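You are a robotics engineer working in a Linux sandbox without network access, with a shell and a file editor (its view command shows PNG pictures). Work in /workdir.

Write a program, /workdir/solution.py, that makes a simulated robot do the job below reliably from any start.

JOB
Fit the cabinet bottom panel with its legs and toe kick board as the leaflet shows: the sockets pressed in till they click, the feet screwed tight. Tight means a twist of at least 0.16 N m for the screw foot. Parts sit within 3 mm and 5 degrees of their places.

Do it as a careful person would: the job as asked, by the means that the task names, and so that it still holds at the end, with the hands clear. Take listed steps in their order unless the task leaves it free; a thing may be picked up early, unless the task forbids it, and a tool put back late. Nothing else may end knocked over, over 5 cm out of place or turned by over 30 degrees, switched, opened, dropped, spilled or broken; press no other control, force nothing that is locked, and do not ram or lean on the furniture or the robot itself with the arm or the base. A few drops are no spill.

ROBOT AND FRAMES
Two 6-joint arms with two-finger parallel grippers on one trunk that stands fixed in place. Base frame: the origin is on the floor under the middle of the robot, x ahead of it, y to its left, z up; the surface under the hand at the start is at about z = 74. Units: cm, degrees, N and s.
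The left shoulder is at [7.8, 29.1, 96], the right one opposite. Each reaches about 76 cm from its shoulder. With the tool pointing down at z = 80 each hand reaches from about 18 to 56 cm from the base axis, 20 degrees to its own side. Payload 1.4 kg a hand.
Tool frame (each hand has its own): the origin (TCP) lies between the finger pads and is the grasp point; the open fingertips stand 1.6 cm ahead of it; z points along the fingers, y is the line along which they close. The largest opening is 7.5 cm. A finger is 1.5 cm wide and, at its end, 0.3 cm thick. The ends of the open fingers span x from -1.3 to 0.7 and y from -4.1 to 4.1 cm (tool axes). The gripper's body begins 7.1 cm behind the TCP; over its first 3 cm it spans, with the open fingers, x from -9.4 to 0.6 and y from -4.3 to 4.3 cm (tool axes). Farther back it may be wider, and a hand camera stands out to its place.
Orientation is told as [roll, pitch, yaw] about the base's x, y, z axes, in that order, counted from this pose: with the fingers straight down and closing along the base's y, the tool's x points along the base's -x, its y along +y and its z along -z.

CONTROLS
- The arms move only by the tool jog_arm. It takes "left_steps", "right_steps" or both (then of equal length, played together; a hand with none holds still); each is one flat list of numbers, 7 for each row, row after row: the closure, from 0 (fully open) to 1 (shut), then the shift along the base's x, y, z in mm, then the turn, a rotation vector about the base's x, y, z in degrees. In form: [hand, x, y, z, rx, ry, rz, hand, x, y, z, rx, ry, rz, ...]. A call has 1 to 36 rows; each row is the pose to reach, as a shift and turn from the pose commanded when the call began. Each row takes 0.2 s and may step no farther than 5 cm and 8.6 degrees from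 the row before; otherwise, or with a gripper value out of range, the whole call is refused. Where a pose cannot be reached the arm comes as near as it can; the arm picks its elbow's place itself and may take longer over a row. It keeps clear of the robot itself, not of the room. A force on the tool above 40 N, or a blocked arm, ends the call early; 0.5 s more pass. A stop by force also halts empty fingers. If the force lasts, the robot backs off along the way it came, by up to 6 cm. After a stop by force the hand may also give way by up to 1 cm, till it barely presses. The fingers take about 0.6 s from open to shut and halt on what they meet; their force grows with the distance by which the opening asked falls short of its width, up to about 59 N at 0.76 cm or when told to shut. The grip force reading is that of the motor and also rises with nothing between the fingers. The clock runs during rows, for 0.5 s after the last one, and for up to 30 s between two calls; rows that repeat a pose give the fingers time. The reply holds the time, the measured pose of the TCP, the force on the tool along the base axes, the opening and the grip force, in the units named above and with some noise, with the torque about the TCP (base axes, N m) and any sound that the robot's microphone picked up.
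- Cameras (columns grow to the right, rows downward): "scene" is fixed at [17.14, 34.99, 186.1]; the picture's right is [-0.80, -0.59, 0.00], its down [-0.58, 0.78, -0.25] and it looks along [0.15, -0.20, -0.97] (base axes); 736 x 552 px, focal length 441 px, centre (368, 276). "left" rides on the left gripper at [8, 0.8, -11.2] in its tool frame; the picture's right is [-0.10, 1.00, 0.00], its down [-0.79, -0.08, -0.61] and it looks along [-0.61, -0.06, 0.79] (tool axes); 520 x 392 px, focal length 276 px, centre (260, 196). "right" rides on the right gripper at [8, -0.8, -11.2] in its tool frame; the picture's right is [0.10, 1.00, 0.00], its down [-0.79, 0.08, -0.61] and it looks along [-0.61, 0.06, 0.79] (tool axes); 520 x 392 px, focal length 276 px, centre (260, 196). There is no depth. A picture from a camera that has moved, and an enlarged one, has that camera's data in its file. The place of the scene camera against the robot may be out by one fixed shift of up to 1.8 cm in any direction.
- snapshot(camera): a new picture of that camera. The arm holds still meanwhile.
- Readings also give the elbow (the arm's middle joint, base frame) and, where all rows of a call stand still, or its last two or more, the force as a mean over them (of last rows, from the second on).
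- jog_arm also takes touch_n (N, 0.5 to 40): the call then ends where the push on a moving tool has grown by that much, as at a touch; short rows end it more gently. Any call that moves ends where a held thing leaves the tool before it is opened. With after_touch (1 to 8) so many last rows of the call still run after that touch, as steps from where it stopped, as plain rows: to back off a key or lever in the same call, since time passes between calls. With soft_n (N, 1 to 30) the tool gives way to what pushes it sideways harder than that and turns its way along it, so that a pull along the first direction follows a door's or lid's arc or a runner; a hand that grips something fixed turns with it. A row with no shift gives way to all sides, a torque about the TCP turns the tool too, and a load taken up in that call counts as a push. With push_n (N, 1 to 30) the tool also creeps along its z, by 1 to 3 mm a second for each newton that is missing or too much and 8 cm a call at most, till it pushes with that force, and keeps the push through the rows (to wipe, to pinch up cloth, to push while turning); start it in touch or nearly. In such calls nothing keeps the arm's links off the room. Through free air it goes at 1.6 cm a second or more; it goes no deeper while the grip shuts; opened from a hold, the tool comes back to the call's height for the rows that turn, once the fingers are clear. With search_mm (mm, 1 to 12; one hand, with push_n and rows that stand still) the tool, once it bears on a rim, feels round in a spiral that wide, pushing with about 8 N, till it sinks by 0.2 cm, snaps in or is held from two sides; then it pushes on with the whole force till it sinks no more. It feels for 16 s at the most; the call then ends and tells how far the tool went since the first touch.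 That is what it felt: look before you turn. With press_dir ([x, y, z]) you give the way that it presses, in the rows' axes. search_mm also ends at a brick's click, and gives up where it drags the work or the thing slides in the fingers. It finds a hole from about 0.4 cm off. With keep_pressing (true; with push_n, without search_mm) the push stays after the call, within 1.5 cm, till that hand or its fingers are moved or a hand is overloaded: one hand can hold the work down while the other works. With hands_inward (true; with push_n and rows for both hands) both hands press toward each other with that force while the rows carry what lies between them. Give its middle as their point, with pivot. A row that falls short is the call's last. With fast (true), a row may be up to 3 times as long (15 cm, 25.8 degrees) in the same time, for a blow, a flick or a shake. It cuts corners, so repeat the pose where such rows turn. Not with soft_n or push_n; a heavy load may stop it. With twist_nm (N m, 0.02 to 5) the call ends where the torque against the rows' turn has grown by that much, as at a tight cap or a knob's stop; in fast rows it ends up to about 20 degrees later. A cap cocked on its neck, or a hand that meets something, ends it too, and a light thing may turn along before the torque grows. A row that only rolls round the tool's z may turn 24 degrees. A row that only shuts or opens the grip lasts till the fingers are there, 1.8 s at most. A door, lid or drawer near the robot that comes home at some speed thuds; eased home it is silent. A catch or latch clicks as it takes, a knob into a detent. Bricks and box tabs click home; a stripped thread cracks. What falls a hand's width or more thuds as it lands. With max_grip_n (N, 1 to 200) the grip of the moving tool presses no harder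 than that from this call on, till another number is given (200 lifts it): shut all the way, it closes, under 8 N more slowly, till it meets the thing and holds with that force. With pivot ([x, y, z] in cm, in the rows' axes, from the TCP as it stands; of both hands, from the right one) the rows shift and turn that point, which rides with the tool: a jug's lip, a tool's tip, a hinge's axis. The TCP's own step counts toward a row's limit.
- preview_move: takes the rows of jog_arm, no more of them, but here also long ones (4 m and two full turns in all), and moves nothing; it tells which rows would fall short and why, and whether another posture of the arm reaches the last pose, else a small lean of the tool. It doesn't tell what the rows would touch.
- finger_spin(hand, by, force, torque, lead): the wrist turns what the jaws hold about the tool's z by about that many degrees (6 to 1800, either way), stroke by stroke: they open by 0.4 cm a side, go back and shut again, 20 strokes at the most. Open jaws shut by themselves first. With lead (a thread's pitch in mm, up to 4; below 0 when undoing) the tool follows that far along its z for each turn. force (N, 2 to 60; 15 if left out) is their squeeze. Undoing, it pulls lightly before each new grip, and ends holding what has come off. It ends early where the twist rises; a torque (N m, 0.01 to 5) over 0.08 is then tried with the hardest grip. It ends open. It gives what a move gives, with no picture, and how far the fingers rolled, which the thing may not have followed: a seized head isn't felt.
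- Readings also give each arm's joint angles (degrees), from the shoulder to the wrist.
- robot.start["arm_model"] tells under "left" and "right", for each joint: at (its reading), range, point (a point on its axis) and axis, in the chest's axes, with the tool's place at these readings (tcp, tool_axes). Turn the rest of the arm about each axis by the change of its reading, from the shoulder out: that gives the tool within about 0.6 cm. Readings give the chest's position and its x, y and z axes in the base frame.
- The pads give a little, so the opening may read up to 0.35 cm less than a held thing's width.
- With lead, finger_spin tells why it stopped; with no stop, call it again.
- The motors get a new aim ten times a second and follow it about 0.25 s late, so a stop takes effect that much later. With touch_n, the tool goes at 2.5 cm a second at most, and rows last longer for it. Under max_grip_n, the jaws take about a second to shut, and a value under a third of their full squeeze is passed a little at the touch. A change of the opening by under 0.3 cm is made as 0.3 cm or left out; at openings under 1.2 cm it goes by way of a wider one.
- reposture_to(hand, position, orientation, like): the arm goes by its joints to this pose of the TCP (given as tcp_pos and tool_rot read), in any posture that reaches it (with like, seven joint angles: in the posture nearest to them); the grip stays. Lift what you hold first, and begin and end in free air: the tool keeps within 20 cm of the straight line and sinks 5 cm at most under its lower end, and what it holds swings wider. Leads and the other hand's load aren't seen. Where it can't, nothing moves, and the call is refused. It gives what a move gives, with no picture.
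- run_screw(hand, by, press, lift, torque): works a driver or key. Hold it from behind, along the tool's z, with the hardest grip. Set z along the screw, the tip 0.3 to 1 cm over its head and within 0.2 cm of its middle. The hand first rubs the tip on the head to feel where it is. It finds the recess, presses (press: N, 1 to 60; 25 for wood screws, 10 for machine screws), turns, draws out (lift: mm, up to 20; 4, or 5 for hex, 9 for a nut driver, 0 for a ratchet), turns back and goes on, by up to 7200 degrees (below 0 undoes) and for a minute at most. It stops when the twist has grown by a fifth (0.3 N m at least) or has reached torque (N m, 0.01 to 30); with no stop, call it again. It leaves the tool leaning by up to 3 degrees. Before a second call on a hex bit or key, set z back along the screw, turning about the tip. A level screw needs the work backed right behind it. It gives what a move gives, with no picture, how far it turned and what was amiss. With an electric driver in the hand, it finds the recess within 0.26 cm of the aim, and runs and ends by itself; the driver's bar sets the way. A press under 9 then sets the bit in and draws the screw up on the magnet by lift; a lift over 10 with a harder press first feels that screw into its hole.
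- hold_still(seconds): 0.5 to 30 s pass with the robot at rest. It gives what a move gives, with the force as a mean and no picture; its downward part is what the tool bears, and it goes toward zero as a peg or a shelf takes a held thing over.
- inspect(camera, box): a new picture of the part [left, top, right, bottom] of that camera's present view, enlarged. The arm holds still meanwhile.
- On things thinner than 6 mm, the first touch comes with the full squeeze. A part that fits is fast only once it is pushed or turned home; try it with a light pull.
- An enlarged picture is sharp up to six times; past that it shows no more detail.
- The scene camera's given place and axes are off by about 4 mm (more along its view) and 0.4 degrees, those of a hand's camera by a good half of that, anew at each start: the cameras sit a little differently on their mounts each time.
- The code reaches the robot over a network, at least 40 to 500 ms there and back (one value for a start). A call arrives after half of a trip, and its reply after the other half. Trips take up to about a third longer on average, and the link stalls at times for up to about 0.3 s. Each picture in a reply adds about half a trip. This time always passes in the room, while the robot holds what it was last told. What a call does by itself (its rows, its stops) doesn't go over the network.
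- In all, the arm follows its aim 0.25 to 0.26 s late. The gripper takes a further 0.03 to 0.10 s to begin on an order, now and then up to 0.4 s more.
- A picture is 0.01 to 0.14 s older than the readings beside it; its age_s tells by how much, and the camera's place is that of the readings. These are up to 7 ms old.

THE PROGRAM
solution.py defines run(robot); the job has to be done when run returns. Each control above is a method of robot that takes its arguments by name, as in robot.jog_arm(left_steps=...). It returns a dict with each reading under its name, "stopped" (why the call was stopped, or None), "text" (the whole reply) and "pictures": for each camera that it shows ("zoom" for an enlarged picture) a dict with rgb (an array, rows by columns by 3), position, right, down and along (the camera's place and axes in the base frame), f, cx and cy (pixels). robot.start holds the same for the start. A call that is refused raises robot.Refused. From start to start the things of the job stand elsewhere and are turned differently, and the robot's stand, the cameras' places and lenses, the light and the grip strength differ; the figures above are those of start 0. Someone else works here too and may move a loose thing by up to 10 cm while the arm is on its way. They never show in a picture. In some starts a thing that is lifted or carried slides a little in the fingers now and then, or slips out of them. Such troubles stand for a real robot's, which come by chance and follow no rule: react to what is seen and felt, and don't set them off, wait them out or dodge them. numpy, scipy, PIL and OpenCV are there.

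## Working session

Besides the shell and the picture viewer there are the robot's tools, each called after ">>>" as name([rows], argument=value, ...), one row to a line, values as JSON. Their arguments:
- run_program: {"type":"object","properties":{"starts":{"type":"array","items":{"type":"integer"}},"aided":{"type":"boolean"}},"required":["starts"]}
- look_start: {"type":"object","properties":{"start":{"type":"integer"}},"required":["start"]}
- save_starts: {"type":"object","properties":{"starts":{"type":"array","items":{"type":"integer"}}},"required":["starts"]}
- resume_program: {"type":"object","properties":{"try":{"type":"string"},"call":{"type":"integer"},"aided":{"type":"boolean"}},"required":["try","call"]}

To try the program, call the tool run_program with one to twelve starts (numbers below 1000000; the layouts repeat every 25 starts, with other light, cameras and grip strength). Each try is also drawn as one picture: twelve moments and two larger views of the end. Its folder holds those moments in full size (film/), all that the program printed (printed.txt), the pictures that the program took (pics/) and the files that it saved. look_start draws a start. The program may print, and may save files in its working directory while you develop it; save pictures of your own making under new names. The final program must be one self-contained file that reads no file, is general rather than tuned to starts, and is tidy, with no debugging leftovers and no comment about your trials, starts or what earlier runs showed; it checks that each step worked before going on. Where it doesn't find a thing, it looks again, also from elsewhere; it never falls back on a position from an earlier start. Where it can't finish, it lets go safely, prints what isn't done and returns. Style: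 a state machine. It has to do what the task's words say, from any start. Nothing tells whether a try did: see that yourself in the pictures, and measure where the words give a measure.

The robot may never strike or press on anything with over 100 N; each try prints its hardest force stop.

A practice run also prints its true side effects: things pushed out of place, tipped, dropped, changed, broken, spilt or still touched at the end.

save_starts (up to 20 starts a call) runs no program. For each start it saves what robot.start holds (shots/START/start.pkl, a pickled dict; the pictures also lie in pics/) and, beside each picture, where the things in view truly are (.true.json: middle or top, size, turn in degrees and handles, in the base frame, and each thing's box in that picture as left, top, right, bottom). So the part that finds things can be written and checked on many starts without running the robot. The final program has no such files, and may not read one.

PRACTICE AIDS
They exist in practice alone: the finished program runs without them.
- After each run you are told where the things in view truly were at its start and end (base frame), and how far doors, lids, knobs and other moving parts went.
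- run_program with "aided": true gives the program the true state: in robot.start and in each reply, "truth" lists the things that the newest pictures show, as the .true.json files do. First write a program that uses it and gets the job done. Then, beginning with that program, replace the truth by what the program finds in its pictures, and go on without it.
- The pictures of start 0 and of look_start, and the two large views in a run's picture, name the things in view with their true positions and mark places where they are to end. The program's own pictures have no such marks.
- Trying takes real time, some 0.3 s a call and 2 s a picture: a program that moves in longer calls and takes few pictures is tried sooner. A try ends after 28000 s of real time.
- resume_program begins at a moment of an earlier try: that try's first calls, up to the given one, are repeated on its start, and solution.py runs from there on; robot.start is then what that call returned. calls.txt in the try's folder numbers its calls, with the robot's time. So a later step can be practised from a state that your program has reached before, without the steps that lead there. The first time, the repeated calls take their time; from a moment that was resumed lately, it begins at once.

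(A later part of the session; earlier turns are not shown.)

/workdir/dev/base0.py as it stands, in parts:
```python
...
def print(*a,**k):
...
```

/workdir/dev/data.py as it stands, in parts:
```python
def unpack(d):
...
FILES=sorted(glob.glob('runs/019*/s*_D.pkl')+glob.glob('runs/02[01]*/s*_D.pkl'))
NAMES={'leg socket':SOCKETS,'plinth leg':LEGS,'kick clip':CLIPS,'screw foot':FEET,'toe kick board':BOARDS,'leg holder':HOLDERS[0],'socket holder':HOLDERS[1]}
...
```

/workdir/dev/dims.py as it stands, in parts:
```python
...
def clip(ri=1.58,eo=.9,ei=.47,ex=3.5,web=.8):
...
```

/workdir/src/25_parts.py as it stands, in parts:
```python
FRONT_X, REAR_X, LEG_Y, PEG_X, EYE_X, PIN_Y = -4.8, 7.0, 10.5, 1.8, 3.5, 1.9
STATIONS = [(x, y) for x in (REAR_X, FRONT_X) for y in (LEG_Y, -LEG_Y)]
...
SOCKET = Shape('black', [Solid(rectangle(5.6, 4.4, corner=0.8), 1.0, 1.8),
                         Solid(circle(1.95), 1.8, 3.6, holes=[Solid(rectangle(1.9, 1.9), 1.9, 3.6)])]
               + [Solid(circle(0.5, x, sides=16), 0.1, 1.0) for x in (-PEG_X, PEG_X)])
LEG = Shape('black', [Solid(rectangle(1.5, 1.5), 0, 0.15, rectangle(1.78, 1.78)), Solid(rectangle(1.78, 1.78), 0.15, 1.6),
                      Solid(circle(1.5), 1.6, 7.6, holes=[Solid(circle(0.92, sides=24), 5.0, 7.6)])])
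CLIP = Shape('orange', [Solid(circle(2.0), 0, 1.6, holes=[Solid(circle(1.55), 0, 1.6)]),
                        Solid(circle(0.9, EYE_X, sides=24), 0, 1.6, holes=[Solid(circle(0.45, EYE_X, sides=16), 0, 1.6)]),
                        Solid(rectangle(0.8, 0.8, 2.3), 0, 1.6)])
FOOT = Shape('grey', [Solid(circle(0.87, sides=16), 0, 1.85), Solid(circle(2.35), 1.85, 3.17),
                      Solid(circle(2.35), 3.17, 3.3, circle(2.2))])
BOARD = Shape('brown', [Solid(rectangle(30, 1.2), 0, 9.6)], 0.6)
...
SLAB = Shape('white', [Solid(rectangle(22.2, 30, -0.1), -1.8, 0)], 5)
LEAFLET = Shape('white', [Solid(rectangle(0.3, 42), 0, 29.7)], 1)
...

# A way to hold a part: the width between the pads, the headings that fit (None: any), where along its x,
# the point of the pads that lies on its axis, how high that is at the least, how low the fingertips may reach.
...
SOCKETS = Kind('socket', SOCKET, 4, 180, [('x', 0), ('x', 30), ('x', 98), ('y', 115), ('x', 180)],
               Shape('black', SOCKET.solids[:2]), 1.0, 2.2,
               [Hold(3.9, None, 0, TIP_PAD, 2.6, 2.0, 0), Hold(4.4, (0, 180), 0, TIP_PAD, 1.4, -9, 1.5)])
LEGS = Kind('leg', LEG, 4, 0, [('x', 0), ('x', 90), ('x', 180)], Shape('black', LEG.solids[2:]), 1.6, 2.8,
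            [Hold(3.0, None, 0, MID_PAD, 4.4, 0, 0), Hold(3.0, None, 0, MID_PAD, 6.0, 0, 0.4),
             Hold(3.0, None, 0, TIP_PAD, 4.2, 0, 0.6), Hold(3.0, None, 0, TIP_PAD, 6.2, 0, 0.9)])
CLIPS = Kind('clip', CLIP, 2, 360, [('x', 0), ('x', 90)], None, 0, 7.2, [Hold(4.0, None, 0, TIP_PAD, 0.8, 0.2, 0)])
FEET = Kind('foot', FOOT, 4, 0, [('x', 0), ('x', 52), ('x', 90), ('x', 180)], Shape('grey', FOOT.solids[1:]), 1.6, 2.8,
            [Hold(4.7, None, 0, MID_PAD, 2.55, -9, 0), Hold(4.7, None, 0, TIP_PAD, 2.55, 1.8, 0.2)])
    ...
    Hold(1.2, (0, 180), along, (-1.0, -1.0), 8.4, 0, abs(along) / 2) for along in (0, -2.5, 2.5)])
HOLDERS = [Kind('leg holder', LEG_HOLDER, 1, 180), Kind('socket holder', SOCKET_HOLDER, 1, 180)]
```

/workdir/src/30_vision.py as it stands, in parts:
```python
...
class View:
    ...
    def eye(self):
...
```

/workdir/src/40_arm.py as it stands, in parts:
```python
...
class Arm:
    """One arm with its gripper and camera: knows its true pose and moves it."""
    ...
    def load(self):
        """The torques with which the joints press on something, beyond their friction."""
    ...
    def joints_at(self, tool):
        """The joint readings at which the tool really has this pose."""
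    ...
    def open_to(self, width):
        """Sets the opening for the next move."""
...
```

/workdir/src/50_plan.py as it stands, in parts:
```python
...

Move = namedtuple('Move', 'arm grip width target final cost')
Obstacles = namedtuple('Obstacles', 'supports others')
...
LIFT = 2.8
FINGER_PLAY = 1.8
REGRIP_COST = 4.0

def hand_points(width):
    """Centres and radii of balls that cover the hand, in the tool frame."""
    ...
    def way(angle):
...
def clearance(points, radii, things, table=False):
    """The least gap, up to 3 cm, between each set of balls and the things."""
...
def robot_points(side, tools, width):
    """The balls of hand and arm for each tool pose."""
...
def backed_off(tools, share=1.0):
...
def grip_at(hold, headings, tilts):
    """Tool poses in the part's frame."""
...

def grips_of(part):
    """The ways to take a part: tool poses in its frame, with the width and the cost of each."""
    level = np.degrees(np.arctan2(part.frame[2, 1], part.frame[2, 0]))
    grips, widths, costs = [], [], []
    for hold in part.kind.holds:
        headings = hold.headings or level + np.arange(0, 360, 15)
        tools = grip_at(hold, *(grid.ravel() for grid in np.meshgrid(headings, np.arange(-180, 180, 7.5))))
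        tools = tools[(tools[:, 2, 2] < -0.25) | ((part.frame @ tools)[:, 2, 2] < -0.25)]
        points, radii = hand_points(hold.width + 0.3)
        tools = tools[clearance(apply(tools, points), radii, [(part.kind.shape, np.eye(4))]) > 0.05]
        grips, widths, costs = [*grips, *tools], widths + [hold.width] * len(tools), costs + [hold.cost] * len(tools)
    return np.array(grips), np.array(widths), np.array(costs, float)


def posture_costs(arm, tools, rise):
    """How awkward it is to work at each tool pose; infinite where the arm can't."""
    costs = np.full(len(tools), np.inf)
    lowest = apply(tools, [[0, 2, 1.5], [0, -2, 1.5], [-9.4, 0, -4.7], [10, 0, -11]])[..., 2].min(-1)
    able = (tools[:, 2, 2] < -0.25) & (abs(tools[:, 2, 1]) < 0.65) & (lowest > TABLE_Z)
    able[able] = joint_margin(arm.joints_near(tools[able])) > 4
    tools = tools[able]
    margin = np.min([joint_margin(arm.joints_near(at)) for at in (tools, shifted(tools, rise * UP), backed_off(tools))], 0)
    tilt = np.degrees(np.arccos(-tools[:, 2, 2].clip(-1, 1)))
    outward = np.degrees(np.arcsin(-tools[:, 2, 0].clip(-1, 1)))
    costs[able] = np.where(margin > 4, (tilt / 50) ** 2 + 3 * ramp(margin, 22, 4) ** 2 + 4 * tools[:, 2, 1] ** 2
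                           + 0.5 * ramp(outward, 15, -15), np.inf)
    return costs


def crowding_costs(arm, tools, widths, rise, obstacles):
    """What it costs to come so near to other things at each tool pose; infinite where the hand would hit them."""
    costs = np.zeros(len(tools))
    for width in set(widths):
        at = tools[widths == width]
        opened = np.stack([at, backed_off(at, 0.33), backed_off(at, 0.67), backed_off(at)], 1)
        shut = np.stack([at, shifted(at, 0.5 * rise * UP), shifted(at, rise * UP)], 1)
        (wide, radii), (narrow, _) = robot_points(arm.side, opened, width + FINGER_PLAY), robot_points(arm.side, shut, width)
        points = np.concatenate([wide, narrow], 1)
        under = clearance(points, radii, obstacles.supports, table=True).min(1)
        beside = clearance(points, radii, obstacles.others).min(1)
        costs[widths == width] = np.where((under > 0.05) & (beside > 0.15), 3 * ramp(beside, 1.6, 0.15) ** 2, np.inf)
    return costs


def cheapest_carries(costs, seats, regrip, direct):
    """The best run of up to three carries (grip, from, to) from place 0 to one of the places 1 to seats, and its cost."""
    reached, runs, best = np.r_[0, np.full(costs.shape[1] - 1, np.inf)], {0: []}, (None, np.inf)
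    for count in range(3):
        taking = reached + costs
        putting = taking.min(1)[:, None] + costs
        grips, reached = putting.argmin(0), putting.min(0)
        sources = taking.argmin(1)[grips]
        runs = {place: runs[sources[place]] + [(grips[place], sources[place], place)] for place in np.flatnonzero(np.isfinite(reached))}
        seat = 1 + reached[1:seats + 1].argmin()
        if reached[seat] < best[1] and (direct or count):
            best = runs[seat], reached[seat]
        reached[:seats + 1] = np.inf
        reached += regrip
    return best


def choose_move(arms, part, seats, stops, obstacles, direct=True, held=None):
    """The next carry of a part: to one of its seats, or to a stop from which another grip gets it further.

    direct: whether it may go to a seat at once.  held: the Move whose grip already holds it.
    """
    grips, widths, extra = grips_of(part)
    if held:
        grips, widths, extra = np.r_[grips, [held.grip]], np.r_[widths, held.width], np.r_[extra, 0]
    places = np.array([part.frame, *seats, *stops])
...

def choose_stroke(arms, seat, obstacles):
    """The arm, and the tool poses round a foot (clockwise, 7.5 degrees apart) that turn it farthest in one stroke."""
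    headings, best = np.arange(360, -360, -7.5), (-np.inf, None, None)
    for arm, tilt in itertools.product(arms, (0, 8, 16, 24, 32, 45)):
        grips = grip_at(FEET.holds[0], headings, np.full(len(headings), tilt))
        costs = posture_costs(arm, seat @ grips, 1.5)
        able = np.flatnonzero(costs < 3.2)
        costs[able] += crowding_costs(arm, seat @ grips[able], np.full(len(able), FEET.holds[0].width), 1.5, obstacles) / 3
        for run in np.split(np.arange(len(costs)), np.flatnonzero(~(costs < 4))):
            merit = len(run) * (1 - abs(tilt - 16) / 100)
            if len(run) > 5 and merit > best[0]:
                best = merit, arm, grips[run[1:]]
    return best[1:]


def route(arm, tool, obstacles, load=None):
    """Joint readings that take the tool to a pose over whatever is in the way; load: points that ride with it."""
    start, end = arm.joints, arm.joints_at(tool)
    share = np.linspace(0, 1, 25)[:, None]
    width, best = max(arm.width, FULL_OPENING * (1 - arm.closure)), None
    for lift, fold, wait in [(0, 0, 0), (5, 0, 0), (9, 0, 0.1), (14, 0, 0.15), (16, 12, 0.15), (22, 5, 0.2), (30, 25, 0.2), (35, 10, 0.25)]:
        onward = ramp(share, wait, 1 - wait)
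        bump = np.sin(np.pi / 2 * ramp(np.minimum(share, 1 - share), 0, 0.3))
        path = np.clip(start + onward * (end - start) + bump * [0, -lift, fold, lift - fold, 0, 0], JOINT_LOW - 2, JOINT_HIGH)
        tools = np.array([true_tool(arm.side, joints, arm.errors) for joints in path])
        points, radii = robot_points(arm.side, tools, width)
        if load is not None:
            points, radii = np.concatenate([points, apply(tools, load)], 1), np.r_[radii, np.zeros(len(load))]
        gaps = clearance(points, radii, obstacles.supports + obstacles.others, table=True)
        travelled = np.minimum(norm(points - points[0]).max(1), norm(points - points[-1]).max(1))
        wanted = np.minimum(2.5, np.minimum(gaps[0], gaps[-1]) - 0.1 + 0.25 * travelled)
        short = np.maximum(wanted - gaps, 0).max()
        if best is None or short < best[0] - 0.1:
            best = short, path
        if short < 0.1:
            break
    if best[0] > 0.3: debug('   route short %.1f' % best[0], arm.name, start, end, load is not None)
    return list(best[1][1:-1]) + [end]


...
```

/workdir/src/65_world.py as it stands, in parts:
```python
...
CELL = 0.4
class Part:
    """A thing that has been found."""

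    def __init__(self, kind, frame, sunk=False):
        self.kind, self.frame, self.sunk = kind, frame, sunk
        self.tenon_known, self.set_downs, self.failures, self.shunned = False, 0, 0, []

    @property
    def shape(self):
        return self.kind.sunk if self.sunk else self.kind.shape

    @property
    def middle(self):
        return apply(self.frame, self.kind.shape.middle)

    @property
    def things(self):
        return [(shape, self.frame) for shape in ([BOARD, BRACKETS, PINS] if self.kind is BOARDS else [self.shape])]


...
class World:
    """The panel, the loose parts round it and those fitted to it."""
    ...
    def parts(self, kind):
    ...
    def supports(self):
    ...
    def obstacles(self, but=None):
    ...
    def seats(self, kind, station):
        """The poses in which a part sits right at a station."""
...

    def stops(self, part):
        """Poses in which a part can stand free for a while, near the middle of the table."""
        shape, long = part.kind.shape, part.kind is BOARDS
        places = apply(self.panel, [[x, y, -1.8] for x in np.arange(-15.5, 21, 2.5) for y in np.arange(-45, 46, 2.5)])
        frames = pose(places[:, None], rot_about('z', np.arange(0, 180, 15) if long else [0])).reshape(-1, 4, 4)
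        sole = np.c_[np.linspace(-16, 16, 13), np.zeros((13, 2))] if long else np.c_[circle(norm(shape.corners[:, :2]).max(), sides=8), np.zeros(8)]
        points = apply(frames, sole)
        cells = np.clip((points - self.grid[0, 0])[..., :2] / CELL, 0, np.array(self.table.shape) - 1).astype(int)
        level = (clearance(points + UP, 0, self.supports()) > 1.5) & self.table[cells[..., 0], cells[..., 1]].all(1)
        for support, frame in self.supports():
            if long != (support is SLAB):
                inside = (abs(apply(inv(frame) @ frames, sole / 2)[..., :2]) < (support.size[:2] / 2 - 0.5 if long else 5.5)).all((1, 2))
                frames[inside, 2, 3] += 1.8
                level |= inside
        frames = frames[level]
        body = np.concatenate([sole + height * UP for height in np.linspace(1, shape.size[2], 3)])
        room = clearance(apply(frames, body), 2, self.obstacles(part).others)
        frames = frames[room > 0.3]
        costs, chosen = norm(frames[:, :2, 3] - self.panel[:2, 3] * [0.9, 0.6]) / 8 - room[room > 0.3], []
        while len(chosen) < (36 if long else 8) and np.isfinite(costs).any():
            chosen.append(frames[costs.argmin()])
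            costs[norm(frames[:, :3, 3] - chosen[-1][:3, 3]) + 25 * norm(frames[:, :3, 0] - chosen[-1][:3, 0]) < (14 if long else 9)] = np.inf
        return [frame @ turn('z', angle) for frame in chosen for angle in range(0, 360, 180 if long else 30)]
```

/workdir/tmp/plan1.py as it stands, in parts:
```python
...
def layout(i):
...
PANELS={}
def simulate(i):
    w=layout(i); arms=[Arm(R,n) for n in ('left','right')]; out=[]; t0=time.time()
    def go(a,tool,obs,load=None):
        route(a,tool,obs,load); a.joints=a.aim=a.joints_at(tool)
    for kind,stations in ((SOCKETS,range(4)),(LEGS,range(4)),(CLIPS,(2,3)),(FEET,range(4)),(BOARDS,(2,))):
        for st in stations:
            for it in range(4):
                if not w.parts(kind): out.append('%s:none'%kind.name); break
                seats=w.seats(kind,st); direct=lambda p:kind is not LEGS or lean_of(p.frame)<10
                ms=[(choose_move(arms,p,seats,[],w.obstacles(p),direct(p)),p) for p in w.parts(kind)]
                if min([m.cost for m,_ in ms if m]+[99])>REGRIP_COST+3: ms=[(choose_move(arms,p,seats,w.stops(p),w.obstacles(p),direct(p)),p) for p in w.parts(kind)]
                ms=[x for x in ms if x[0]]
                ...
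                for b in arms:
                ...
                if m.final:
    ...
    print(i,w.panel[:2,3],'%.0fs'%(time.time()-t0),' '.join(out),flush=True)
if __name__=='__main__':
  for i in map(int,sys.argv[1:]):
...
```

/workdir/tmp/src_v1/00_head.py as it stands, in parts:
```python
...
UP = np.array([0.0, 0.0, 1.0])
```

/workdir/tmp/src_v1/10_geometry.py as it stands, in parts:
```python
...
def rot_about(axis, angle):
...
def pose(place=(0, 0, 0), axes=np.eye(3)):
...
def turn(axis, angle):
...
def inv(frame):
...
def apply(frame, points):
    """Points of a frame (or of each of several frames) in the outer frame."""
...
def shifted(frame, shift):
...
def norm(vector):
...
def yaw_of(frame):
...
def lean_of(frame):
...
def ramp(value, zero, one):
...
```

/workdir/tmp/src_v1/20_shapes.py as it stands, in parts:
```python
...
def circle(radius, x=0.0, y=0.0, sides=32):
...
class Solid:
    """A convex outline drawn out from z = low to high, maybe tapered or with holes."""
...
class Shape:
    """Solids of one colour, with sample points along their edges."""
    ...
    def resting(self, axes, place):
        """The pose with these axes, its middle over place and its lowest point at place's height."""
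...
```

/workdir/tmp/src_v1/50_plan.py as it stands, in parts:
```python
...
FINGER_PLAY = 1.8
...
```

```bash
cd /workdir && grep -A16 "== start \(6\|14\|17\|19\) " tmp/lst.txt | grep -v "clip\|leg socket.*75.8" | cut -c1-90 | grep "==\|75.8\]\|76.6\|holder\|78.0" ; cat > tmp/plan2.py <<'EOF'
__name__='x'; exec(open('tmp/plan1.py').read())
def diag(i,kind,rel):
    w=layout(i); arms=[Arm(R,n) for n in ('left','right')]
    p=min(w.parts(kind),key=lambda p:norm(p.middle[:2]-w.panel[:2,3]-rel))
    order=[SOCKETS,LEGS,CLIPS,FEET]
    w.loose=[q for q in w.loose if q is p or not any(q.kind is k for k in order[:[k is kind for k in order].index(True)+1])]
    g,wd,_=grips_of(p); obs=w.obstacles(p); print('==',i,kind.name,p.middle,'lean %.0f yaw %.0f'%(lean_of(p.frame),yaw_of(p.frame)),len(g))
    names={id(v):k for k,v in globals().items() if isinstance(v,Shape)}
    for a in arms:
        c=posture_costs(a,p.frame@g,LIFT); ok=np.flatnonzero(np.isfinite(c)); res=[]
        for k in ok:
            t=p.frame@g[k]; pts,r=robot_points(a.side,np.array([t,backed_off(t,.5),backed_off(t)]),wd[k]+FINGER_PLAY)
            gaps={names.get(id(s)):clearance(pts,r,[(s,f)]).min() for s,f in sorted(obs.supports+obs.others,key=lambda x:-norm(x[1][:3,3]-p.middle))}; gaps['table']=clearance(pts,r,[],True).min()
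            n=min(gaps,key=gaps.get); res.append((gaps[n],n,np.degrees(np.arctan2(-t[1,0],-t[0,0])),lean_of(t@turn('x',180)),c[k],k))
        res.sort(reverse=True); print('  ',a.name,len(ok),['%.1f %s h%.0f t%.0f c%.1f'%x[:5] for x in res[:5]])
for a in [(0,FEET,[-17,-19]),(2,LEGS,[20,-36]),(3,LEGS,[17,-38]),(7,LEGS,[0,-35]),(7,LEGS,[19,-35]),(12,LEGS,[0,-36]),(5,SOCKETS,[18,10]),(11,SOCKETS,[27,20]),(15,FEET,[24,-11]),(16,FEET,[16,-5]),(18,LEGS,[28,-21]),(15,CLIPS,[-3,32])]: diag(*a)
EOF
python tmp/plan2.py
```

```text
== start 6 cam [ 25.91 -55.55 168.02] [ 0.2677  0.5377 -0.7995] 640.4 L [25.93, 47.15, 95.
    leg socket [51.6, 37.5, 76.6] [5.6, 4.4, 3.6] -92.0 0 {}
    plinth leg [53.9, -15.2, 78.0] [3.0, 3.0, 7.6] -90.0 0 {}
    screw foot [38.3, -7.2, 75.8] [4.8, 4.8, 3.3] -90.0 0 {}
    screw foot [46.1, -7.2, 75.8] [4.8, 4.8, 3.3] -90.0 0 {}
    socket holder [55.8, 41.6, 74.9] [16.5, 15.0, 1.8] -92.0 0 {}
== start 14 cam [ 15.38   3.49 190.19] [ 0.1887  0.0431 -0.9811] 587.5 L [28.11, 57.07, 95
    leg socket [50.0, 42.7, 76.6] [5.6, 4.4, 3.6] -90.0 0 {}
    screw foot [28.3, -10.2, 75.8] [4.8, 4.8, 3.3] -90.0 0 {}
    screw foot [36.1, -10.2, 75.8] [4.8, 4.8, 3.3] -90.0 0 {}
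    screw foot [36.1, -2.2, 75.8] [4.8, 4.8, 3.3] -90.0 0 {}
    socket holder [46.0, 47.0, 74.9] [16.5, 15.0, 1.8] -90.0 0 {}
== start 17 cam [ 17.1  -15.11 187.68] [ 0.0762  0.1668 -0.983 ] 452.0 L [26.32, 46.08, 95
    plinth leg [51.0, -12.2, 78.0] [3.0, 3.0, 7.6] -90.0 0 {}
    screw foot [36.1, -20.2, 75.8] [4.8, 4.8, 3.3] -90.0 0 {}
    socket holder [46.0, 37.0, 74.9] [16.5, 15.0, 1.8] -90.0 0 {}
== start 19 cam [ 16.36  21.97 188.73] [ 0.2407 -0.0258 -0.9702] 597.2 L [25.8, 58.93, 95.
    board holder [40.0, -11.5, 75.2] [14.0, 6.0, 2.4] -180.0 0 {}
    leg socket [42.2, 50.9, 76.6] [5.6, 4.4, 3.6] -90.0 0 {}
    screw foot [36.1, -0.2, 75.8] [4.8, 4.8, 3.3] -90.0 0 {}
== 0 foot [22.8 -8.8 75.6] lean 52 yaw 156 1204
   left 155 ['0.4 LEG_HOLDER h50 t31 c2.5', '0.4 LEG_HOLDER h48 t38 c2.4', '-0.1 STAND h52 t24 c2.9', '-0.1 LEG_HOLDER h48 t38 c2.7', '-0.2 LEG_HOLDER h50 t31 c2.9']
   right 133 ['0.4 LEG_HOLDER h50 t31 c3.6', '-0.1 STAND h52 t24 c1.3', '-0.1 LEG_HOLDER h66 t0 c0.2', '-0.1 LEG_HOLDER h66 t7 c0.4', '-0.2 LEG_HOLDER h50 t31 c2.9']
== 2 leg [ 70.  -25.9  75.5] lean 90 yaw -95 2696
   left 0 []
   right 35 ['-0.1 BRACKETS h6 t40 c0.9', '-0.1 table h10 t47 c1.1', '-0.4 BOARD h-5 t37 c0.6', '-0.4 BRACKETS h-5 t45 c0.8', '-0.6 BRACKETS h-5 t30 c2.9']
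== 3 leg [ 62.2 -33.4  75.5] lean 90 yaw 38 2696
   left 0 []
   right 39 ['0.7 table h-52 t23 c2.3', '0.6 table h-52 t30 c0.4', '0.6 table h-52 t30 c0.4', '0.6 table h-52 t38 c0.6', '0.6 table h-52 t38 c0.6']
== 7 leg [ 39.6 -25.3  75.5] lean 90 yaw 93 2696
   left 19 ['-0.7 LEG_HOLDER h18 t47 c3.3', '-0.9 None h22 t54 c2.6', '-0.9 None h22 t54 c1.5', '-0.9 None h-173 t31 c4.7', '-0.9 None h-169 t33 c4.0']
   right 96 ['-0.5 BRACKETS h7 t21 c2.4', '-0.6 BOARD h1 t17 c0.5', '-0.6 BOARD h-1 t21 c0.5', '-0.6 LEG_HOLDER h3 t38 c0.6', '-0.6 LEG_HOLDER h3 t38 c0.6']
== 7 leg [ 59.4 -25.   75.5] lean 90 yaw 45 2696
   left 0 []
   right 49 ['0.7 table h-45 t15 c0.6', '0.7 table h-45 t23 c0.2', '0.7 table h-45 t23 c0.2', '0.6 table h-45 t30 c0.4', '0.6 table h-45 t30 c0.4']
== 12 leg [ 44.5 -15.8  75.5] lean 90 yaw 106 2696
   left 39 ['-0.7 LEG_HOLDER h24 t33 c0.7', '-0.7 LEG_HOLDER h24 t33 c0.7', '-0.7 LEG_HOLDER h27 t40 c0.9', '-0.7 LEG_HOLDER h-160 t31 c3.3', '-0.7 LEG_HOLDER h22 t27 c0.6']
   right 80 ['-0.7 LEG_HOLDER h16 t23 c0.2', '-0.7 LEG_HOLDER h24 t33 c0.7', '-0.7 LEG_HOLDER h24 t33 c0.7', '-0.7 LEG_HOLDER h27 t40 c0.9', '-0.7 LEG_HOLDER h22 t27 c0.6']
== 5 socket [68.2  0.4 75.8] lean 0 yaw 1 474
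   left 9 ['-0.3 SLAB h-14 t53 c1.1', '-0.3 SOCKET_HOLDER h-29 t53 c1.1', '-0.3 SOCKET_HOLDER h-44 t53 c1.2', '-1.9 SLAB h1 t53 c4.1', '-2.2 SOCKET_HOLDER h-29 t60 c1.4']
   right 8 ['-0.3 SLAB h31 t53 c1.1', '-0.3 SLAB h16 t53 c1.1', '-1.3 LEG h46 t53 c2.0', '-2.4 SLAB h61 t60 c2.7', '-2.4 SLAB h46 t60 c1.4']
== 11 socket [67.1 40.  75.8] lean 0 yaw 161 474
   left 30 ['-0.1 LEAFLET h-4 t37 c0.6', '-0.1 LEAFLET h-19 t37 c0.6', '-0.1 LEAFLET h-34 t45 c0.8', '-0.1 LEAFLET h-4 t45 c0.8', '-0.1 LEAFLET h-19 t45 c0.8']
   right 0 []
== 15 foot [64.1  3.8 75.6] lean 0 yaw 135 1008
   left 34 ['0.5 LEAFLET h-0 t45 c0.8', '0.4 LEAFLET h-0 t38 c2.6', '0.1 LEAFLET h-0 t45 c0.8', '0.0 LEAFLET h-0 t38 c3.0', '-0.0 LEAFLET h-15 t37 c0.6']
   right 15 ['-0.1 LEAFLET h15 t45 c2.4', '-0.1 LEAFLET h45 t45 c2.3', '-0.1 LEAFLET h30 t45 c1.5', '-0.1 LEAFLET h45 t45 c3.7', '-0.1 LEAFLET h30 t45 c1.1']
== 16 foot [60.9  9.6 75.6] lean 0 yaw -143 1008
   left 71 ['1.8 table h22 t30 c0.6', '1.8 table h7 t30 c0.4', '1.8 table h-8 t30 c0.4', '1.8 table h-23 t30 c0.4', '1.8 table h22 t38 c0.6']
   right 12 ['1.4 SLAB h37 t45 c2.2', '0.4 SLAB h37 t45 c3.7', '-0.5 SLAB h37 t53 c1.1', '-0.5 SLAB h22 t53 c1.1', '-0.5 SLAB h7 t53 c1.3']
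== 18 leg [ 73.  -16.6  77.8] lean 0 yaw 50 1992
   left 0 []
   right 52 ['0.6 LEAFLET h50 t60 c2.7', '0.5 LEG_HOLDER h50 t68 c1.8', '0.2 LEAFLET h35 t53 c1.6', '0.2 LEAFLET h35 t60 c1.4', '0.2 LEAFLET h-10 t60 c1.4']
== 15 clip [36.5 47.1 74.8] lean 0 yaw 170 258
   left 90 ['-0.2 SOCKET_HOLDER h-10 t15 c0.1', '-0.2 SOCKET_HOLDER h-10 t23 c0.2', '-0.2 SOCKET_HOLDER h-10 t30 c0.4', '-0.2 SOCKET_HOLDER h-10 t38 c0.6', '-0.2 SOCKET_HOLDER h-10 t45 c0.8']
   right 0 []
```

```bash
cd /workdir && python - <<'EOF'
s=open('src/25_parts.py').read()
a=s.index("# A way to hold a part"); b=s.index("HOLDERS = ")
s=s[:a]+'''# A way to hold a part: the width between the pads, the point of the pads that lies on its axis, how high that is
# at the least, how low the fingertips may reach, what it costs, the headings that fit (None: any), where along
# the part's x, and how much wider the fingers open for it.
Hold = namedtuple('Hold', 'width pad height floor cost headings along play', defaults=(None, 0, 1.8))
TIP_PAD, MID_PAD, DEEP_PAD, PAST_TIPS = (-0.15, 0.9), (-0.5, 0.1), (-1.0, -1.0), (0, 1.95)
# A kind of thing: how many there are, the turn after which it looks the same, the leans at which it can rest,
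# what shows of it in a holder and how deep it sinks there, how high over its seat it arrives, its holds,
# and those that are only for tight spots.
Kind = namedtuple('Kind', 'name shape count period leans sunk depth rise holds spare_holds',
                  defaults=([('x', 0)], None, 0, 0, [], []))
SOCKETS = Kind('socket', SOCKET, 4, 180, [('x', 0), ('x', 30), ('x', 98), ('y', 115), ('x', 180)],
               Shape('black', SOCKET.solids[:2]), 1.0, 2.2,
               [Hold(3.9, TIP_PAD, 2.6, 2.0, 0), Hold(4.4, TIP_PAD, 1.4, -9, 1.5, (0, 180))],
               [Hold(3.9, TIP_PAD, 3.0, 2.0, 1)])
LEGS = Kind('leg', LEG, 4, 0, [('x', 0), ('x', 90), ('x', 180)], Shape('black', LEG.solids[2:]), 1.6, 2.8,
            [Hold(3.0, MID_PAD, 4.4, 0, 0), Hold(3.0, MID_PAD, 6.0, 0, 0.4),
             Hold(3.0, TIP_PAD, 4.2, 0, 0.6), Hold(3.0, TIP_PAD, 6.2, 0, 0.9)],
            [Hold(3.0, TIP_PAD, 2.5, 0, 2), Hold(3.0, TIP_PAD, 6.9, 0, 2), Hold(3.0, PAST_TIPS, 4.5, 0, 2)])
CLIPS = Kind('clip', CLIP, 2, 360, [('x', 0), ('x', 90)], None, 0, 7.2, [Hold(4.0, TIP_PAD, 0.8, 0.2, 0)],
             [Hold(1.8, TIP_PAD, 0.8, 0.2, 4, along=EYE_X)])
FEET = Kind('foot', FOOT, 4, 0, [('x', 0), ('x', 52), ('x', 90), ('x', 180)], Shape('grey', FOOT.solids[1:]), 1.6, 2.8,
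            [Hold(4.7, MID_PAD, 2.55, -9, 0), Hold(4.7, TIP_PAD, 2.55, 1.8, 0.2)], [Hold(4.7, TIP_PAD, 2.9, -9, 1)])
BOARDS = Kind('board', BOARD, 1, 180, rise=3.0,
              holds=[Hold(1.2, DEEP_PAD, 8.4, 0, abs(along) / 2, (0, 180), along) for along in (0, -2.5, 2.5)],
              spare_holds=[Hold(1.2, DEEP_PAD, 8.4, 0, 4, (0, 180), along) for along in (-6, 6)])
'''+s[b:]
s+='''ASSEMBLY = Shape('black', [Solid(circle(2.4, x, y, 12), 0, 10.4) for x, y in STATIONS], 5)
'''
open('src/25_parts.py','w').write(s)

s=open('src/50_plan.py').read()
s=s.replace("Move = namedtuple('Move', 'arm grip width target final cost')","Move = namedtuple('Move', 'arm hold grip target final cost')")
s=s.replace("FINGER_PLAY = 1.8\n","")
a=s.index("def grips_of"); b=s.index("def posture_costs")
s=s[:a]+'''def grips_of(part, arms, thorough):
    """The ways to take a part: the holds, and the tool poses in its frame.  thorough: also those for tight spots."""
    kind = part.kind
    level = np.degrees(np.arctan2(part.frame[2, 1], part.frame[2, 0])) if 10 < lean_of(part.frame) < 170 else 0
    choices = [(hold, 1) for hold in kind.holds]
    if thorough:
        choices += [(hold._replace(cost=hold.cost + 2.2 - play, play=play), 0.5)
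                    for hold in kind.holds + kind.spare_holds for play in (1.5, 0.8)]
    holds, grips = [], []
    for hold, step in choices:
        headings = hold.headings or level + np.arange(0, 360, 15 * step)
        tools = grip_at(hold, *(grid.ravel() for grid in np.meshgrid(headings, np.arange(-180, 180, 7.5 * step))))
        useful = np.isfinite([posture_costs(arm, part.frame @ tools, LIFT) for arm in arms]).any(0)
        tools = tools[useful | ((step == 1) & (tools[:, 2, 2] < 0.8))]
        points, radii = hand_points(hold.width + 0.3)
        if len(tools):
            tools = tools[clearance(apply(tools, points), radii, [(kind.shape, np.eye(4))]) > 0.05]
        holds, grips = holds + [hold] * len(tools), [*grips, *tools]
    return holds, np.array(grips)


'''+s[b:]
a=s.index("def crowding_costs"); b=s.index("def cheapest_carries")
s=s[:a]+'''def crowding_costs(arm, tools, holds, rise, obstacles):
    """What it costs to come so near to other things at each tool pose; infinite where the hand would hit them."""
    costs = np.zeros(len(tools))
    for hold in set(holds):
        mine = np.array([other == hold for other in holds])
        opened = np.stack([backed_off(tools[mine], share) for share in (0, 0.15, 0.4, 0.7, 1)], 1)
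        shut = np.stack([shifted(tools[mine], share * rise * UP) for share in (0.5, 1)], 1)
        (wide, radii), (narrow, _) = robot_points(arm.side, opened, hold.width + hold.play), robot_points(arm.side, shut, hold.width)
        points = np.concatenate([wide, narrow], 1)
        under = clearance(points, radii, obstacles.supports, table=True).min(1)
        beside = clearance(points, radii, obstacles.others).min(1)
        costs[mine] = np.where((under > 0.05) & (beside > 0.15), 3 * ramp(beside, 1.6, 0.15) ** 2 + 2 * ramp(under, 0.35, 0.05), np.inf)
    return costs


'''+s[b:]
s=s.replace("up to three carries","up to four carries").replace("for count in range(3):","for count in range(4):")
a=s.index("def choose_move"); b=s.index("def choose_stroke")
s=s[:a]+'''def choose_move(arms, part, seats, stops, obstacles, direct=True, slides=None, held=None):
    """The next carry of a part: to one of its seats, or to a stop from which another grip gets it further.

    direct: whether it may go to a seat at once.  slides: for a thorough search, the poses to which it can be
    dragged.  held: the Move whose grip already holds it.
    """
    holds, grips = grips_of(part, arms, slides is not None)
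    if held:
        holds, grips = holds + [held.hold], np.r_[grips, [held.grip]]
    stops = [*stops, *(slides or [])]
    places = np.array([part.frame, *seats, *stops])
    rises, weights = np.array([(LIFT, 1)] + [(part.kind.rise, 1.5)] * len(seats) + [(LIFT, 0.6)] * len(stops)).T
    extra = np.array([hold.cost / 2 for hold in holds])
    costs = np.array([[weight * posture_costs(arm, place @ grips, rise) + extra for arm in arms]
                      for place, rise, weight in zip(places, rises, weights)])
    costs[1:len(places) - len(slides or []), :, [hold.pad == PAST_TIPS for hold in holds]] = np.inf
    for tool in part.shunned:
        costs[0] += 3 * (norm((part.frame @ grips)[:, :3, :3] - tool[:3, :3]).sum(1) < 0.9)
    if held:
        costs[0] = np.inf
        costs[0, arms.index(held.arm), -1] = 0
    costs = costs.reshape(len(places), -1).T
    checked = np.isinf(costs)
    checked[:, 0] |= bool(held)
    for attempt in range(120):
        rows = np.flatnonzero(np.isfinite(costs).sum(1) > 1)
        carries, total = cheapest_carries(costs[rows], len(seats), REGRIP_COST * (1 + part.set_downs / 2), direct)
        if not carries:
            break
        if all(checked[rows[row], ends].all() for row, *ends in carries):
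            row, _, place = carries[0]
            owner, grip = divmod(rows[row], len(grips))
            return Move(arms[owner], holds[grip], grips[grip], places[place], place <= len(seats), total)
        for _, *ends in carries:
            rows = np.argsort(np.where(checked[:, ends].all(1), np.inf, costs[:, ends].sum(1)))[:24 + 6 * attempt]
            for place, (owner, arm) in itertools.product(ends, enumerate(arms)):
                mine = rows[~checked[rows, place] & (rows // len(grips) == owner)]
                grip = mine % len(grips)
                costs[mine, place] += crowding_costs(arm, places[place] @ grips[grip], [holds[k] for k in grip], rises[place], obstacles)
                checked[mine, place] = True
                rows = rows[np.isfinite(costs[rows, place])]
    return None


'''+s[b:]
s=s.replace("np.full(len(able), FEET.holds[0].width), 1.5","FEET.holds[:1] * len(able), 1.5")
s=s.replace("    for count in range(4):\n","    for count in range(4 if len(costs) else 0):\n")
open('src/50_plan.py','w').write(s)

s=open('src/65_world.py').read()
a=s.index("    def stops(self, part)")
s=s[:a]+'''    def on_table(self, points):
        cells = np.clip((points - self.grid[0, 0])[..., :2] / CELL, 0, np.array(self.table.shape) - 1).astype(int)
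        return self.table[cells[..., 0], cells[..., 1]].all(-1)

    def stops(self, part, lasting=False):
        """Poses in which a part can rest for a while, near the middle; lasting: not on or behind the panel."""
        shape, long, lean = part.kind.shape, part.kind is BOARDS, lean_of(part.frame)
        places = apply(self.panel, [[x, y, -1.8] for x in np.arange(-15.5, 8 if lasting else 21, 2.5) for y in np.arange(-45, 46, 2.5)])
        frames = pose(places[:, None], rot_about('z', np.arange(0, 180, 15) if long else [0])).reshape(-1, 4, 4)
        radius = norm((shape.corners - shape.middle)[:, :2 if lean < 20 else 3]).max()
        sole = np.c_[np.linspace(-16, 16, 13), np.zeros((13, 2))] if long else np.c_[circle(radius, sides=8), np.zeros(8)]
        points = apply(frames, sole)
        level = (clearance(points + UP, 0, self.supports()) > 1.2) & self.on_table(points)
        for support, frame in self.supports():
            if long != (support is SLAB) and (long or not lasting):
                inside = (abs(apply(inv(frame) @ frames, sole / 2)[..., :2]) < (support.size[:2] / 2 - 0.5 if long else 6)).all((1, 2))
                frames[inside, 2, 3] += 1.8
                level |= inside
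        frames = frames[level]
        body = np.concatenate([sole + height * UP for height in np.linspace(1, shape.size[2], 3)])
        room = clearance(apply(frames, body), 2, self.obstacles(part).others)
        frames = frames[room > 0]
        costs, chosen = norm(frames[:, :2, 3] - self.panel[:2, 3] * [0.9, 0.6]) / 8 - room[room > 0], []
        while len(chosen) < (36 if long else 8) and np.isfinite(costs).any():
            chosen.append(frames[costs.argmin()])
            costs[norm(frames[:, :3, 3] - chosen[-1][:3, 3]) + 25 * norm(frames[:, :3, 0] - chosen[-1][:3, 0]) < (14 if long else 9)] = np.inf
        leans = [np.eye(3)] + [part.frame[:3, :3]] * bool(20 < lean < 150) + [rot_about('x', 90)] * bool(lean > 110)
        return [shape.resting(frame[:3, :3] @ rot_about('z', angle) @ axes, frame[:3, 3])
                for frame in chosen for axes in leans for angle in range(0, 360, 180 if long else 30)]

    def slides(self, part):
        """Poses close by, with room all round, to which a part on the table can be dragged."""
        frames = np.array([shifted(part.frame, [*shift, 0]) for reach in (1.5, 2.5, 4) for shift in circle(reach, sides=12)])
        points = apply(frames, part.kind.shape.points[::3])
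        free = clearance(points, 0, self.supports() + self.obstacles(part).others) > 0.8
        return [] if part.sunk else list(frames[free & self.on_table(points)])

    def best_move(self, arms, parts, seats, held=None, direct=True):
        """The part that is best fitted next, and its next carry; None where there is no way."""
        for effort in range(3):
            moves = [(part, choose_move(arms, part, seats, self.stops(part) if effort else [], self.obstacles(part),
                                        direct and not part.must_stand, self.slides(part) if effort > 1 else None, held))
                     for part in parts]
            best = min(((part, move) for part, move in moves if move), key=lambda pair: pair[1].cost, default=None)
            if best and best[1].cost < (REGRIP_COST + 3, 22, np.inf)[effort]:
                break
        return best

    def aside(self, arms, part, obstacles):
        """A carry that takes a part to a handier place, or None."""
        stops = [stop for stop in self.stops(part, lasting=True) if norm(stop[:2, 3] - part.frame[:2, 3]) > 8]
        move = stops and (choose_move(arms, part, stops, [], obstacles) or choose_move(arms, part, stops, [], obstacles, slides=[]))
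        return move._replace(final=False) if move else None

    def endangered(self, arms, part):
        """Whether the legs, once they stand on the panel, will keep the hands from a part."""
        if part.kind is SOCKETS or apply(inv(self.panel), part.middle)[0] < 5:
            return False
        free = self.aside(arms, part, Obstacles(self.supports(), self.fixtures + [(ASSEMBLY, self.panel)]))
        return not free or free.cost > 5
'''
s=s.replace('''    @property
    def things(self):
        return [(shape''','''    @property
    def must_stand(self):
        """A leg's tenon can only be read while it stands."""
        return self.kind is LEGS and lean_of(self.frame) > 20

    @property
    def things(self):
        return [(shape''')
s=s.replace("self.tenon_known, self.set_downs, self.failures, self.shunned = False, 0, 0, []","self.tenon_known, self.handy, self.set_downs, self.failures, self.shunned = False, False, 0, 0, []")
open('src/65_world.py','w').write(s)

s=open('tmp/plan1.py').read()
a=s.index("def simulate"); b=s.index("if __name__")
s=s[:a]+'''def cached(f):
    D=pickle.load(open(f,'rb')); w=World(D['panel']); L,lf,w.table=pickle.load(open(f[:-4]+'_w.pkl','rb'))
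    w.loose=[Part({k.name:k for k in NAMES.values()}[n],F,s) for n,F,s in L]; w.fixtures[1]=(LEAFLET,lf); return w
def world(i):
    f=[f for f in FILES if int(f.split('start')[1].split('/')[0])%25==i]
    g=sorted(f for f in glob.glob('runs/*/s*_W.pkl') if int(f.split('start')[1].split('/')[0])%25==i)
    if g:
        P,L,lf,tb=pickle.load(open(g[-1],'rb')); w=World(P); w.table=tb; w.fixtures[1]=(LEAFLET,lf); w.loose=[Part({k.name:k for k in NAMES.values()}[n],F,s) for n,F,s in L]; return w
    return cached(f[0]) if f else layout(i)
def simulate(i):
    w=world(i); arms=[Arm(R,n) for n in ('left','right')]; out=[]; t0=time.time()
    def go(a,tool,obs,load=None):
        route(a,tool,obs,load); a.joints=a.aim=a.joints_at(tool)
    def do(p,m,tag=''):
        kind=p.kind; a=m.arm; a.width=m.hold.width+m.hold.play; a.open_to(a.width)
        for b in arms:
            if b is not a: go(b,b.parking,w.obstacles())
        go(a,backed_off(p.frame@m.grip),w.obstacles()); a.joints=a.joints_at(shifted(p.frame@m.grip,LIFT*UP)); a.width=m.hold.width; a.open_to(0)
        go(a,shifted(m.target@m.grip,((kind.rise if m.final else LIFT))*UP),w.obstacles(p),apply(inv(m.grip),kind.shape.points[::8]))
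        out.append(tag+'%s%s%.0f/%.0f%s%s'%(kind.name[0],a.name[0].upper(),m.cost,lean_of(m.target@m.grip@turn('x',180)),'' if m.final else '>(%.0f,%.0f,%.0f,%.0f)'%(*(m.target[:2,3]-w.panel[:2,3]),yaw_of(m.target),lean_of(m.target)),'DRAG' if m.hold.pad==PAST_TIPS else 'T' if m.hold.play<1.8 else ''))
        p.frame,p.sunk=m.target,False; a.joints=a.joints_at(backed_off(p.frame@m.grip)); p.set_downs+=not m.final
    for kind,stations in ((SOCKETS,range(4)),(LEGS,range(4)),(CLIPS,(2,3)),(FEET,range(4)),(BOARDS,(2,))):
        for st in stations:
            if kind is LEGS:
              for p in w.loose:
                if p.kind.holds and not p.handy:
                    p.handy=not w.endangered(arms,p)
                    m=not p.handy and w.aside(arms,p,w.obstacles(p))
                    if m: do(p,m,'STAGE')
            for it in range(7):
                if not w.parts(kind): out.append('%s:none'%kind.name); break
                r=w.best_move(arms,w.parts(kind),w.seats(kind,st))
                if not r: out.append('%s:FAIL%s'%(kind.name,[(p.middle-w.panel[:3,3],round(lean_of(p.frame))) for p in w.parts(kind)])); break
                p,m=r; do(p,m)
                if m.final:
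                    w.loose.remove(p); w.fitted[kind.name,st]=p
                    if kind is FEET:
                        a,g=choose_stroke(arms,m.target,w.obstacles(p)); out[-1]+='{%s%.0f/%.0f}'%(a.name[0],7.5*(len(g)-1),lean_of(g[0]@turn('x',180))) if a else '{NO}'
                    break
    print(i,w.panel[:2,3],'%.0fs'%(time.time()-t0),' '.join(out),flush=True)
'''+s[b:]
open('tmp/plan1.py','w').write(s)
EOF
export OMP_NUM_THREADS=1; (timeout 550 python tmp/plan1.py 0 3 5 6 > tmp/o1.txt 2>&1 & timeout 550 python tmp/plan1.py 7 12 14 17 > tmp/o2.txt 2>&1; wait); cat tmp/o1.txt tmp/o2.txt
```

```text
   route short 0.9 right [-85.36   4.72  94.53  80.19  90.    -0.36] [66.57 37.31 90.67 28.72 86.67 -8.36] False
   route short 0.3 right [67.   45.6  85.33 25.71 86.83 -7.96] [ 47.83  26.6   94.13  47.62 109.96  60.76] True
   route short 0.5 left [-85.36   4.72  94.53  80.19  90.    -0.36] [ 61.17  28.8  101.    41.81  89.35  -4.88] False
   route short 0.8 left [ 61.27  34.8  102.    34.8   89.36  -4.78] [ 66.91  43.    84.72  58.56 134.8  -80.07] True
   route short 0.5 left [ 56.54  55.16  49.92  56.52 104.77  39.3 ] [ 37.45   8.12 123.47  33.49  72.28 -50.17] True
0 [39.93  9.02] 44s sL0/15 sL0/15 sL1/22 sL1/22 lR2/45 lR1/15 lR1/30 lR12/22>(-1,-4,167,90) lL9/53>(-3,42,60,0) lL1/7 cL2/15 cR4/23 fL1/22{l210/16} fR2/15{r142/24} fR6/30{l210/16} fR11/30>(-15,-14,-156,53) fL3/45{l210/16} bR5/15>(-3,-23,-15,0) bL1/23
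   route short 3.3 left [ 13.89   2.3  135.11  42.13  89.98 103.89] [ 44.02  31.2   90.85  57.21  90.01 -46.26] True
3 [44.78  5.75] 99s sL0/15 sL1/23 sL0/15 sL1/30 lL1/15 lR1/30 lR8/7>(1,0,-89,90) lL9/45>(-3,0,120,0) lL1/7 lR13/30>(-4,-4,158,90) lL10/15>(1,-1,-112,90) lL11/45>(-3,0,120,0) lL1/15 cL3/15 cL3/15 fL0/15{l158/16} fR1/23{r135/32} fR4/30T{l210/16} fR3/8T{r210/16} bR5/23>(-15,15,90,0) bL1/0
   route short 1.0 left [ 24.68  23.41 107.59  46.1  112.5   84.25] [ 47.62  50.99  57.18  53.7   74.95 -40.26] True
5 [49.88 -9.78] 16s sL1/30 sR1/37 sL0/15 sL7/49>(-3,-2,0,0)T sR0/15 lR1/30 lR1/15 lR1/30 lR3/45 cR3/15 cL9/38>(-16,19,-60,0) cR2/15 fL1/30{l105/45} fR1/23{r142/32} fR2/15{l142/16} fR2/45{r210/16} bR6/23>(-10,28,60,0) bL1/23
6 [50.16 15.72] 22s sL0/15 sL1/23 sL0/15 socket:FAIL[(array([25.62, 26.33, -0.13]), 0)] lL2/38 lR2/38 lR3/53 lR5/60 cL2/15 cL3/15 fL1/23{l142/32} fR2/38{l120/45} fL2/15{l210/16} fL4/15T{l172/16} bR2/23
   route short 1.7 right [  3.28 -14.25 138.32  55.98  97.51  93.31] [ -2.03 -14.15 138.53  55.78  74.95 -92.1 ] False
   route short 1.0 right [  2.64  -9.59 145.24  43.26  74.95 -87.27] [ 57.43  40.3   75.33  50.61  82.   -31.47] True
7 [40.71  9.08] 97s sL0/15 sL0/15 sL0/15 sL1/30 lL1/23 lR1/30 lR8/22>(-2,-4,165,90) lL9/53>(-5,40,60,0) lL1/7 lR20/0>(7,-36,-86,90)DRAG lR13/45>(-0,0,60,0)T lL1/7 cL3/15 cL3/15 fL1/15{l210/16} fR1/15{r142/24} fR1/30{l218/16} fR1/15{l210/16} bR4/8>(-16,-37,-90,0) bR0/15
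   route short 1.0 left [ 44.61  38.42  78.9   50.92 100.52  43.62] [ 20.63   9.39 120.86  43.74  75.92 -68.76] True
12 [43.91 18.79] 52s sL0/15 sL0/15 sL0/15 sL2/45 lL1/30 lR1/30 lL2/38 lL16/23>(-12,34,-11,90)T lL9/53>(-13,30,60,0) lL1/7 cL2/15 cL5/8 fL0/15{l225/8} fL0/15{l142/24} fL1/15{l210/16} fR1/30{l218/16} bR4/15>(-6,-20,0,0) bL0/15
   route short 0.9 right [ 40.92  30.59 121.06  32.47  60.06  80.48] [ 69.37  43.2   74.55  57.91 119.99 -96.9 ] True
   route short 2.4 left [ 43.97  36.98  81.32  49.83 100.4   42.98] [ 23.39  -1.5  132.82  41.97  76.24 -65.52] True
14 [38.67 19.59] 41s sL0/15 sL0/15 sL0/15 sL1/38 lL1/8 lL1/15 lR3/45 lR16/37>(1,-4,169,90) lL11/60>(17,-12,0,0) lL1/22 cL2/15 cL2/15 fL1/15{l210/16} fL1/15{l225/8} fL2/15{l210/16} fR3/30{l210/16} bR4/15>(-0,-20,0,0) bL0/15
   route short 0.3 left [  9.21   8.04 125.46  36.07  69.53 -63.71] [-20.5  -12.93 146.91  40.64 104.16  70.8 ] False
   route short 1.2 left [ -4.38  15.36 134.9   21.49  91.07   6.53] [ 48.11  36.91  77.53  64.29  82.49 -86.54] True
   route short 1.0 left [ 54.09  50.5   58.3   56.45 108.14  51.91] [ 35.11   8.36 123.12  34.28  71.75 -52.41] True
17 [40.7  10.01] 42s sL0/15 sL0/15 sL1/23 sL1/15 lL1/23 lR1/15 lR1/30 lR2/8 cL3/15 cL3/8 fL0/15{l210/16} fR1/23{r135/24} fL7/75{l210/16} fR3/8T{l210/16} bR5/15>(-3,-20,0,0) bL1/23
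```

```bash
cd /workdir && python - <<'EOF'
s=open('src/25_parts.py').read()
s=s.replace("TIP_PAD, MID_PAD, DEEP_PAD, PAST_TIPS = (-0.15, 0.9), (-0.5, 0.1), (-1.0, -1.0), (0, 1.95)","DEEP_PAD, MID_PAD, TIP_PAD, VERY_TIPS, PAST_TIPS = (-1.0, -1.0), (-0.5, 0.1), (-0.15, 0.9), (0, 1.35), (0, 1.95)")
s=s.replace("[Hold(3.9, TIP_PAD, 3.0, 2.0, 1)])","[Hold(3.9, TIP_PAD, 3.0, 2.0, 1), Hold(3.9, VERY_TIPS, 3.1, 2.0, 5)])")
s=s.replace(", [Hold(4.7, TIP_PAD, 2.9, -9, 1)])",",\n            [Hold(4.7, TIP_PAD, 2.9, -9, 1), Hold(4.7, VERY_TIPS, 2.9, -9, 5)])")
open('src/25_parts.py','w').write(s)
s=open('src/50_plan.py').read()
s=s.replace("""(tilt / 50) ** 2 + 3 * ramp(margin, 22, 4) ** 2 + 4 * tools[:, 2, 1] ** 2
                           + 0.5 * ramp(outward, 15, -15), np.inf)""","""(tilt / 50) ** 2 + 3 * ramp(tilt, 52, 75) + 3 * ramp(margin, 22, 4) ** 2
                           + 4 * tools[:, 2, 1] ** 2 + 0.5 * ramp(outward, 15, -15), np.inf)""")
s=s.replace("        if best is None or short","""        if os.environ.get('RT') and short > .3:
            k = np.argmax(wanted - gaps); names={id(v):n for n,v in globals().items() if isinstance(v,Shape)}
            g = [(clearance(points[k], radii, [t]), names.get(id(t[0]))) for t in obstacles.supports + obstacles.others]
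            print('      ', lift, fold, k, '%.1f want %.1f ends %.1f %.1f' % (gaps[k], wanted[k], gaps[0], gaps[-1]), min(g)[1], np.argmin(clearance(points[k][:, None], radii[:, None], obstacles.supports + obstacles.others)), len(radii))
        if best is None or short""")
open('src/50_plan.py','w').write(s)
EOF
export OMP_NUM_THREADS=1; (RT=1 timeout 550 python tmp/plan1.py 1 6 > tmp/o1.txt 2>&1 & RT=1 timeout 550 python tmp/plan1.py 14 > tmp/o2.txt 2>&1; wait); cat tmp/o1.txt tmp/o2.txt | grep -B8 "route short\|^[0-9]" | cut -c1-330
```

```text
(no output)
```

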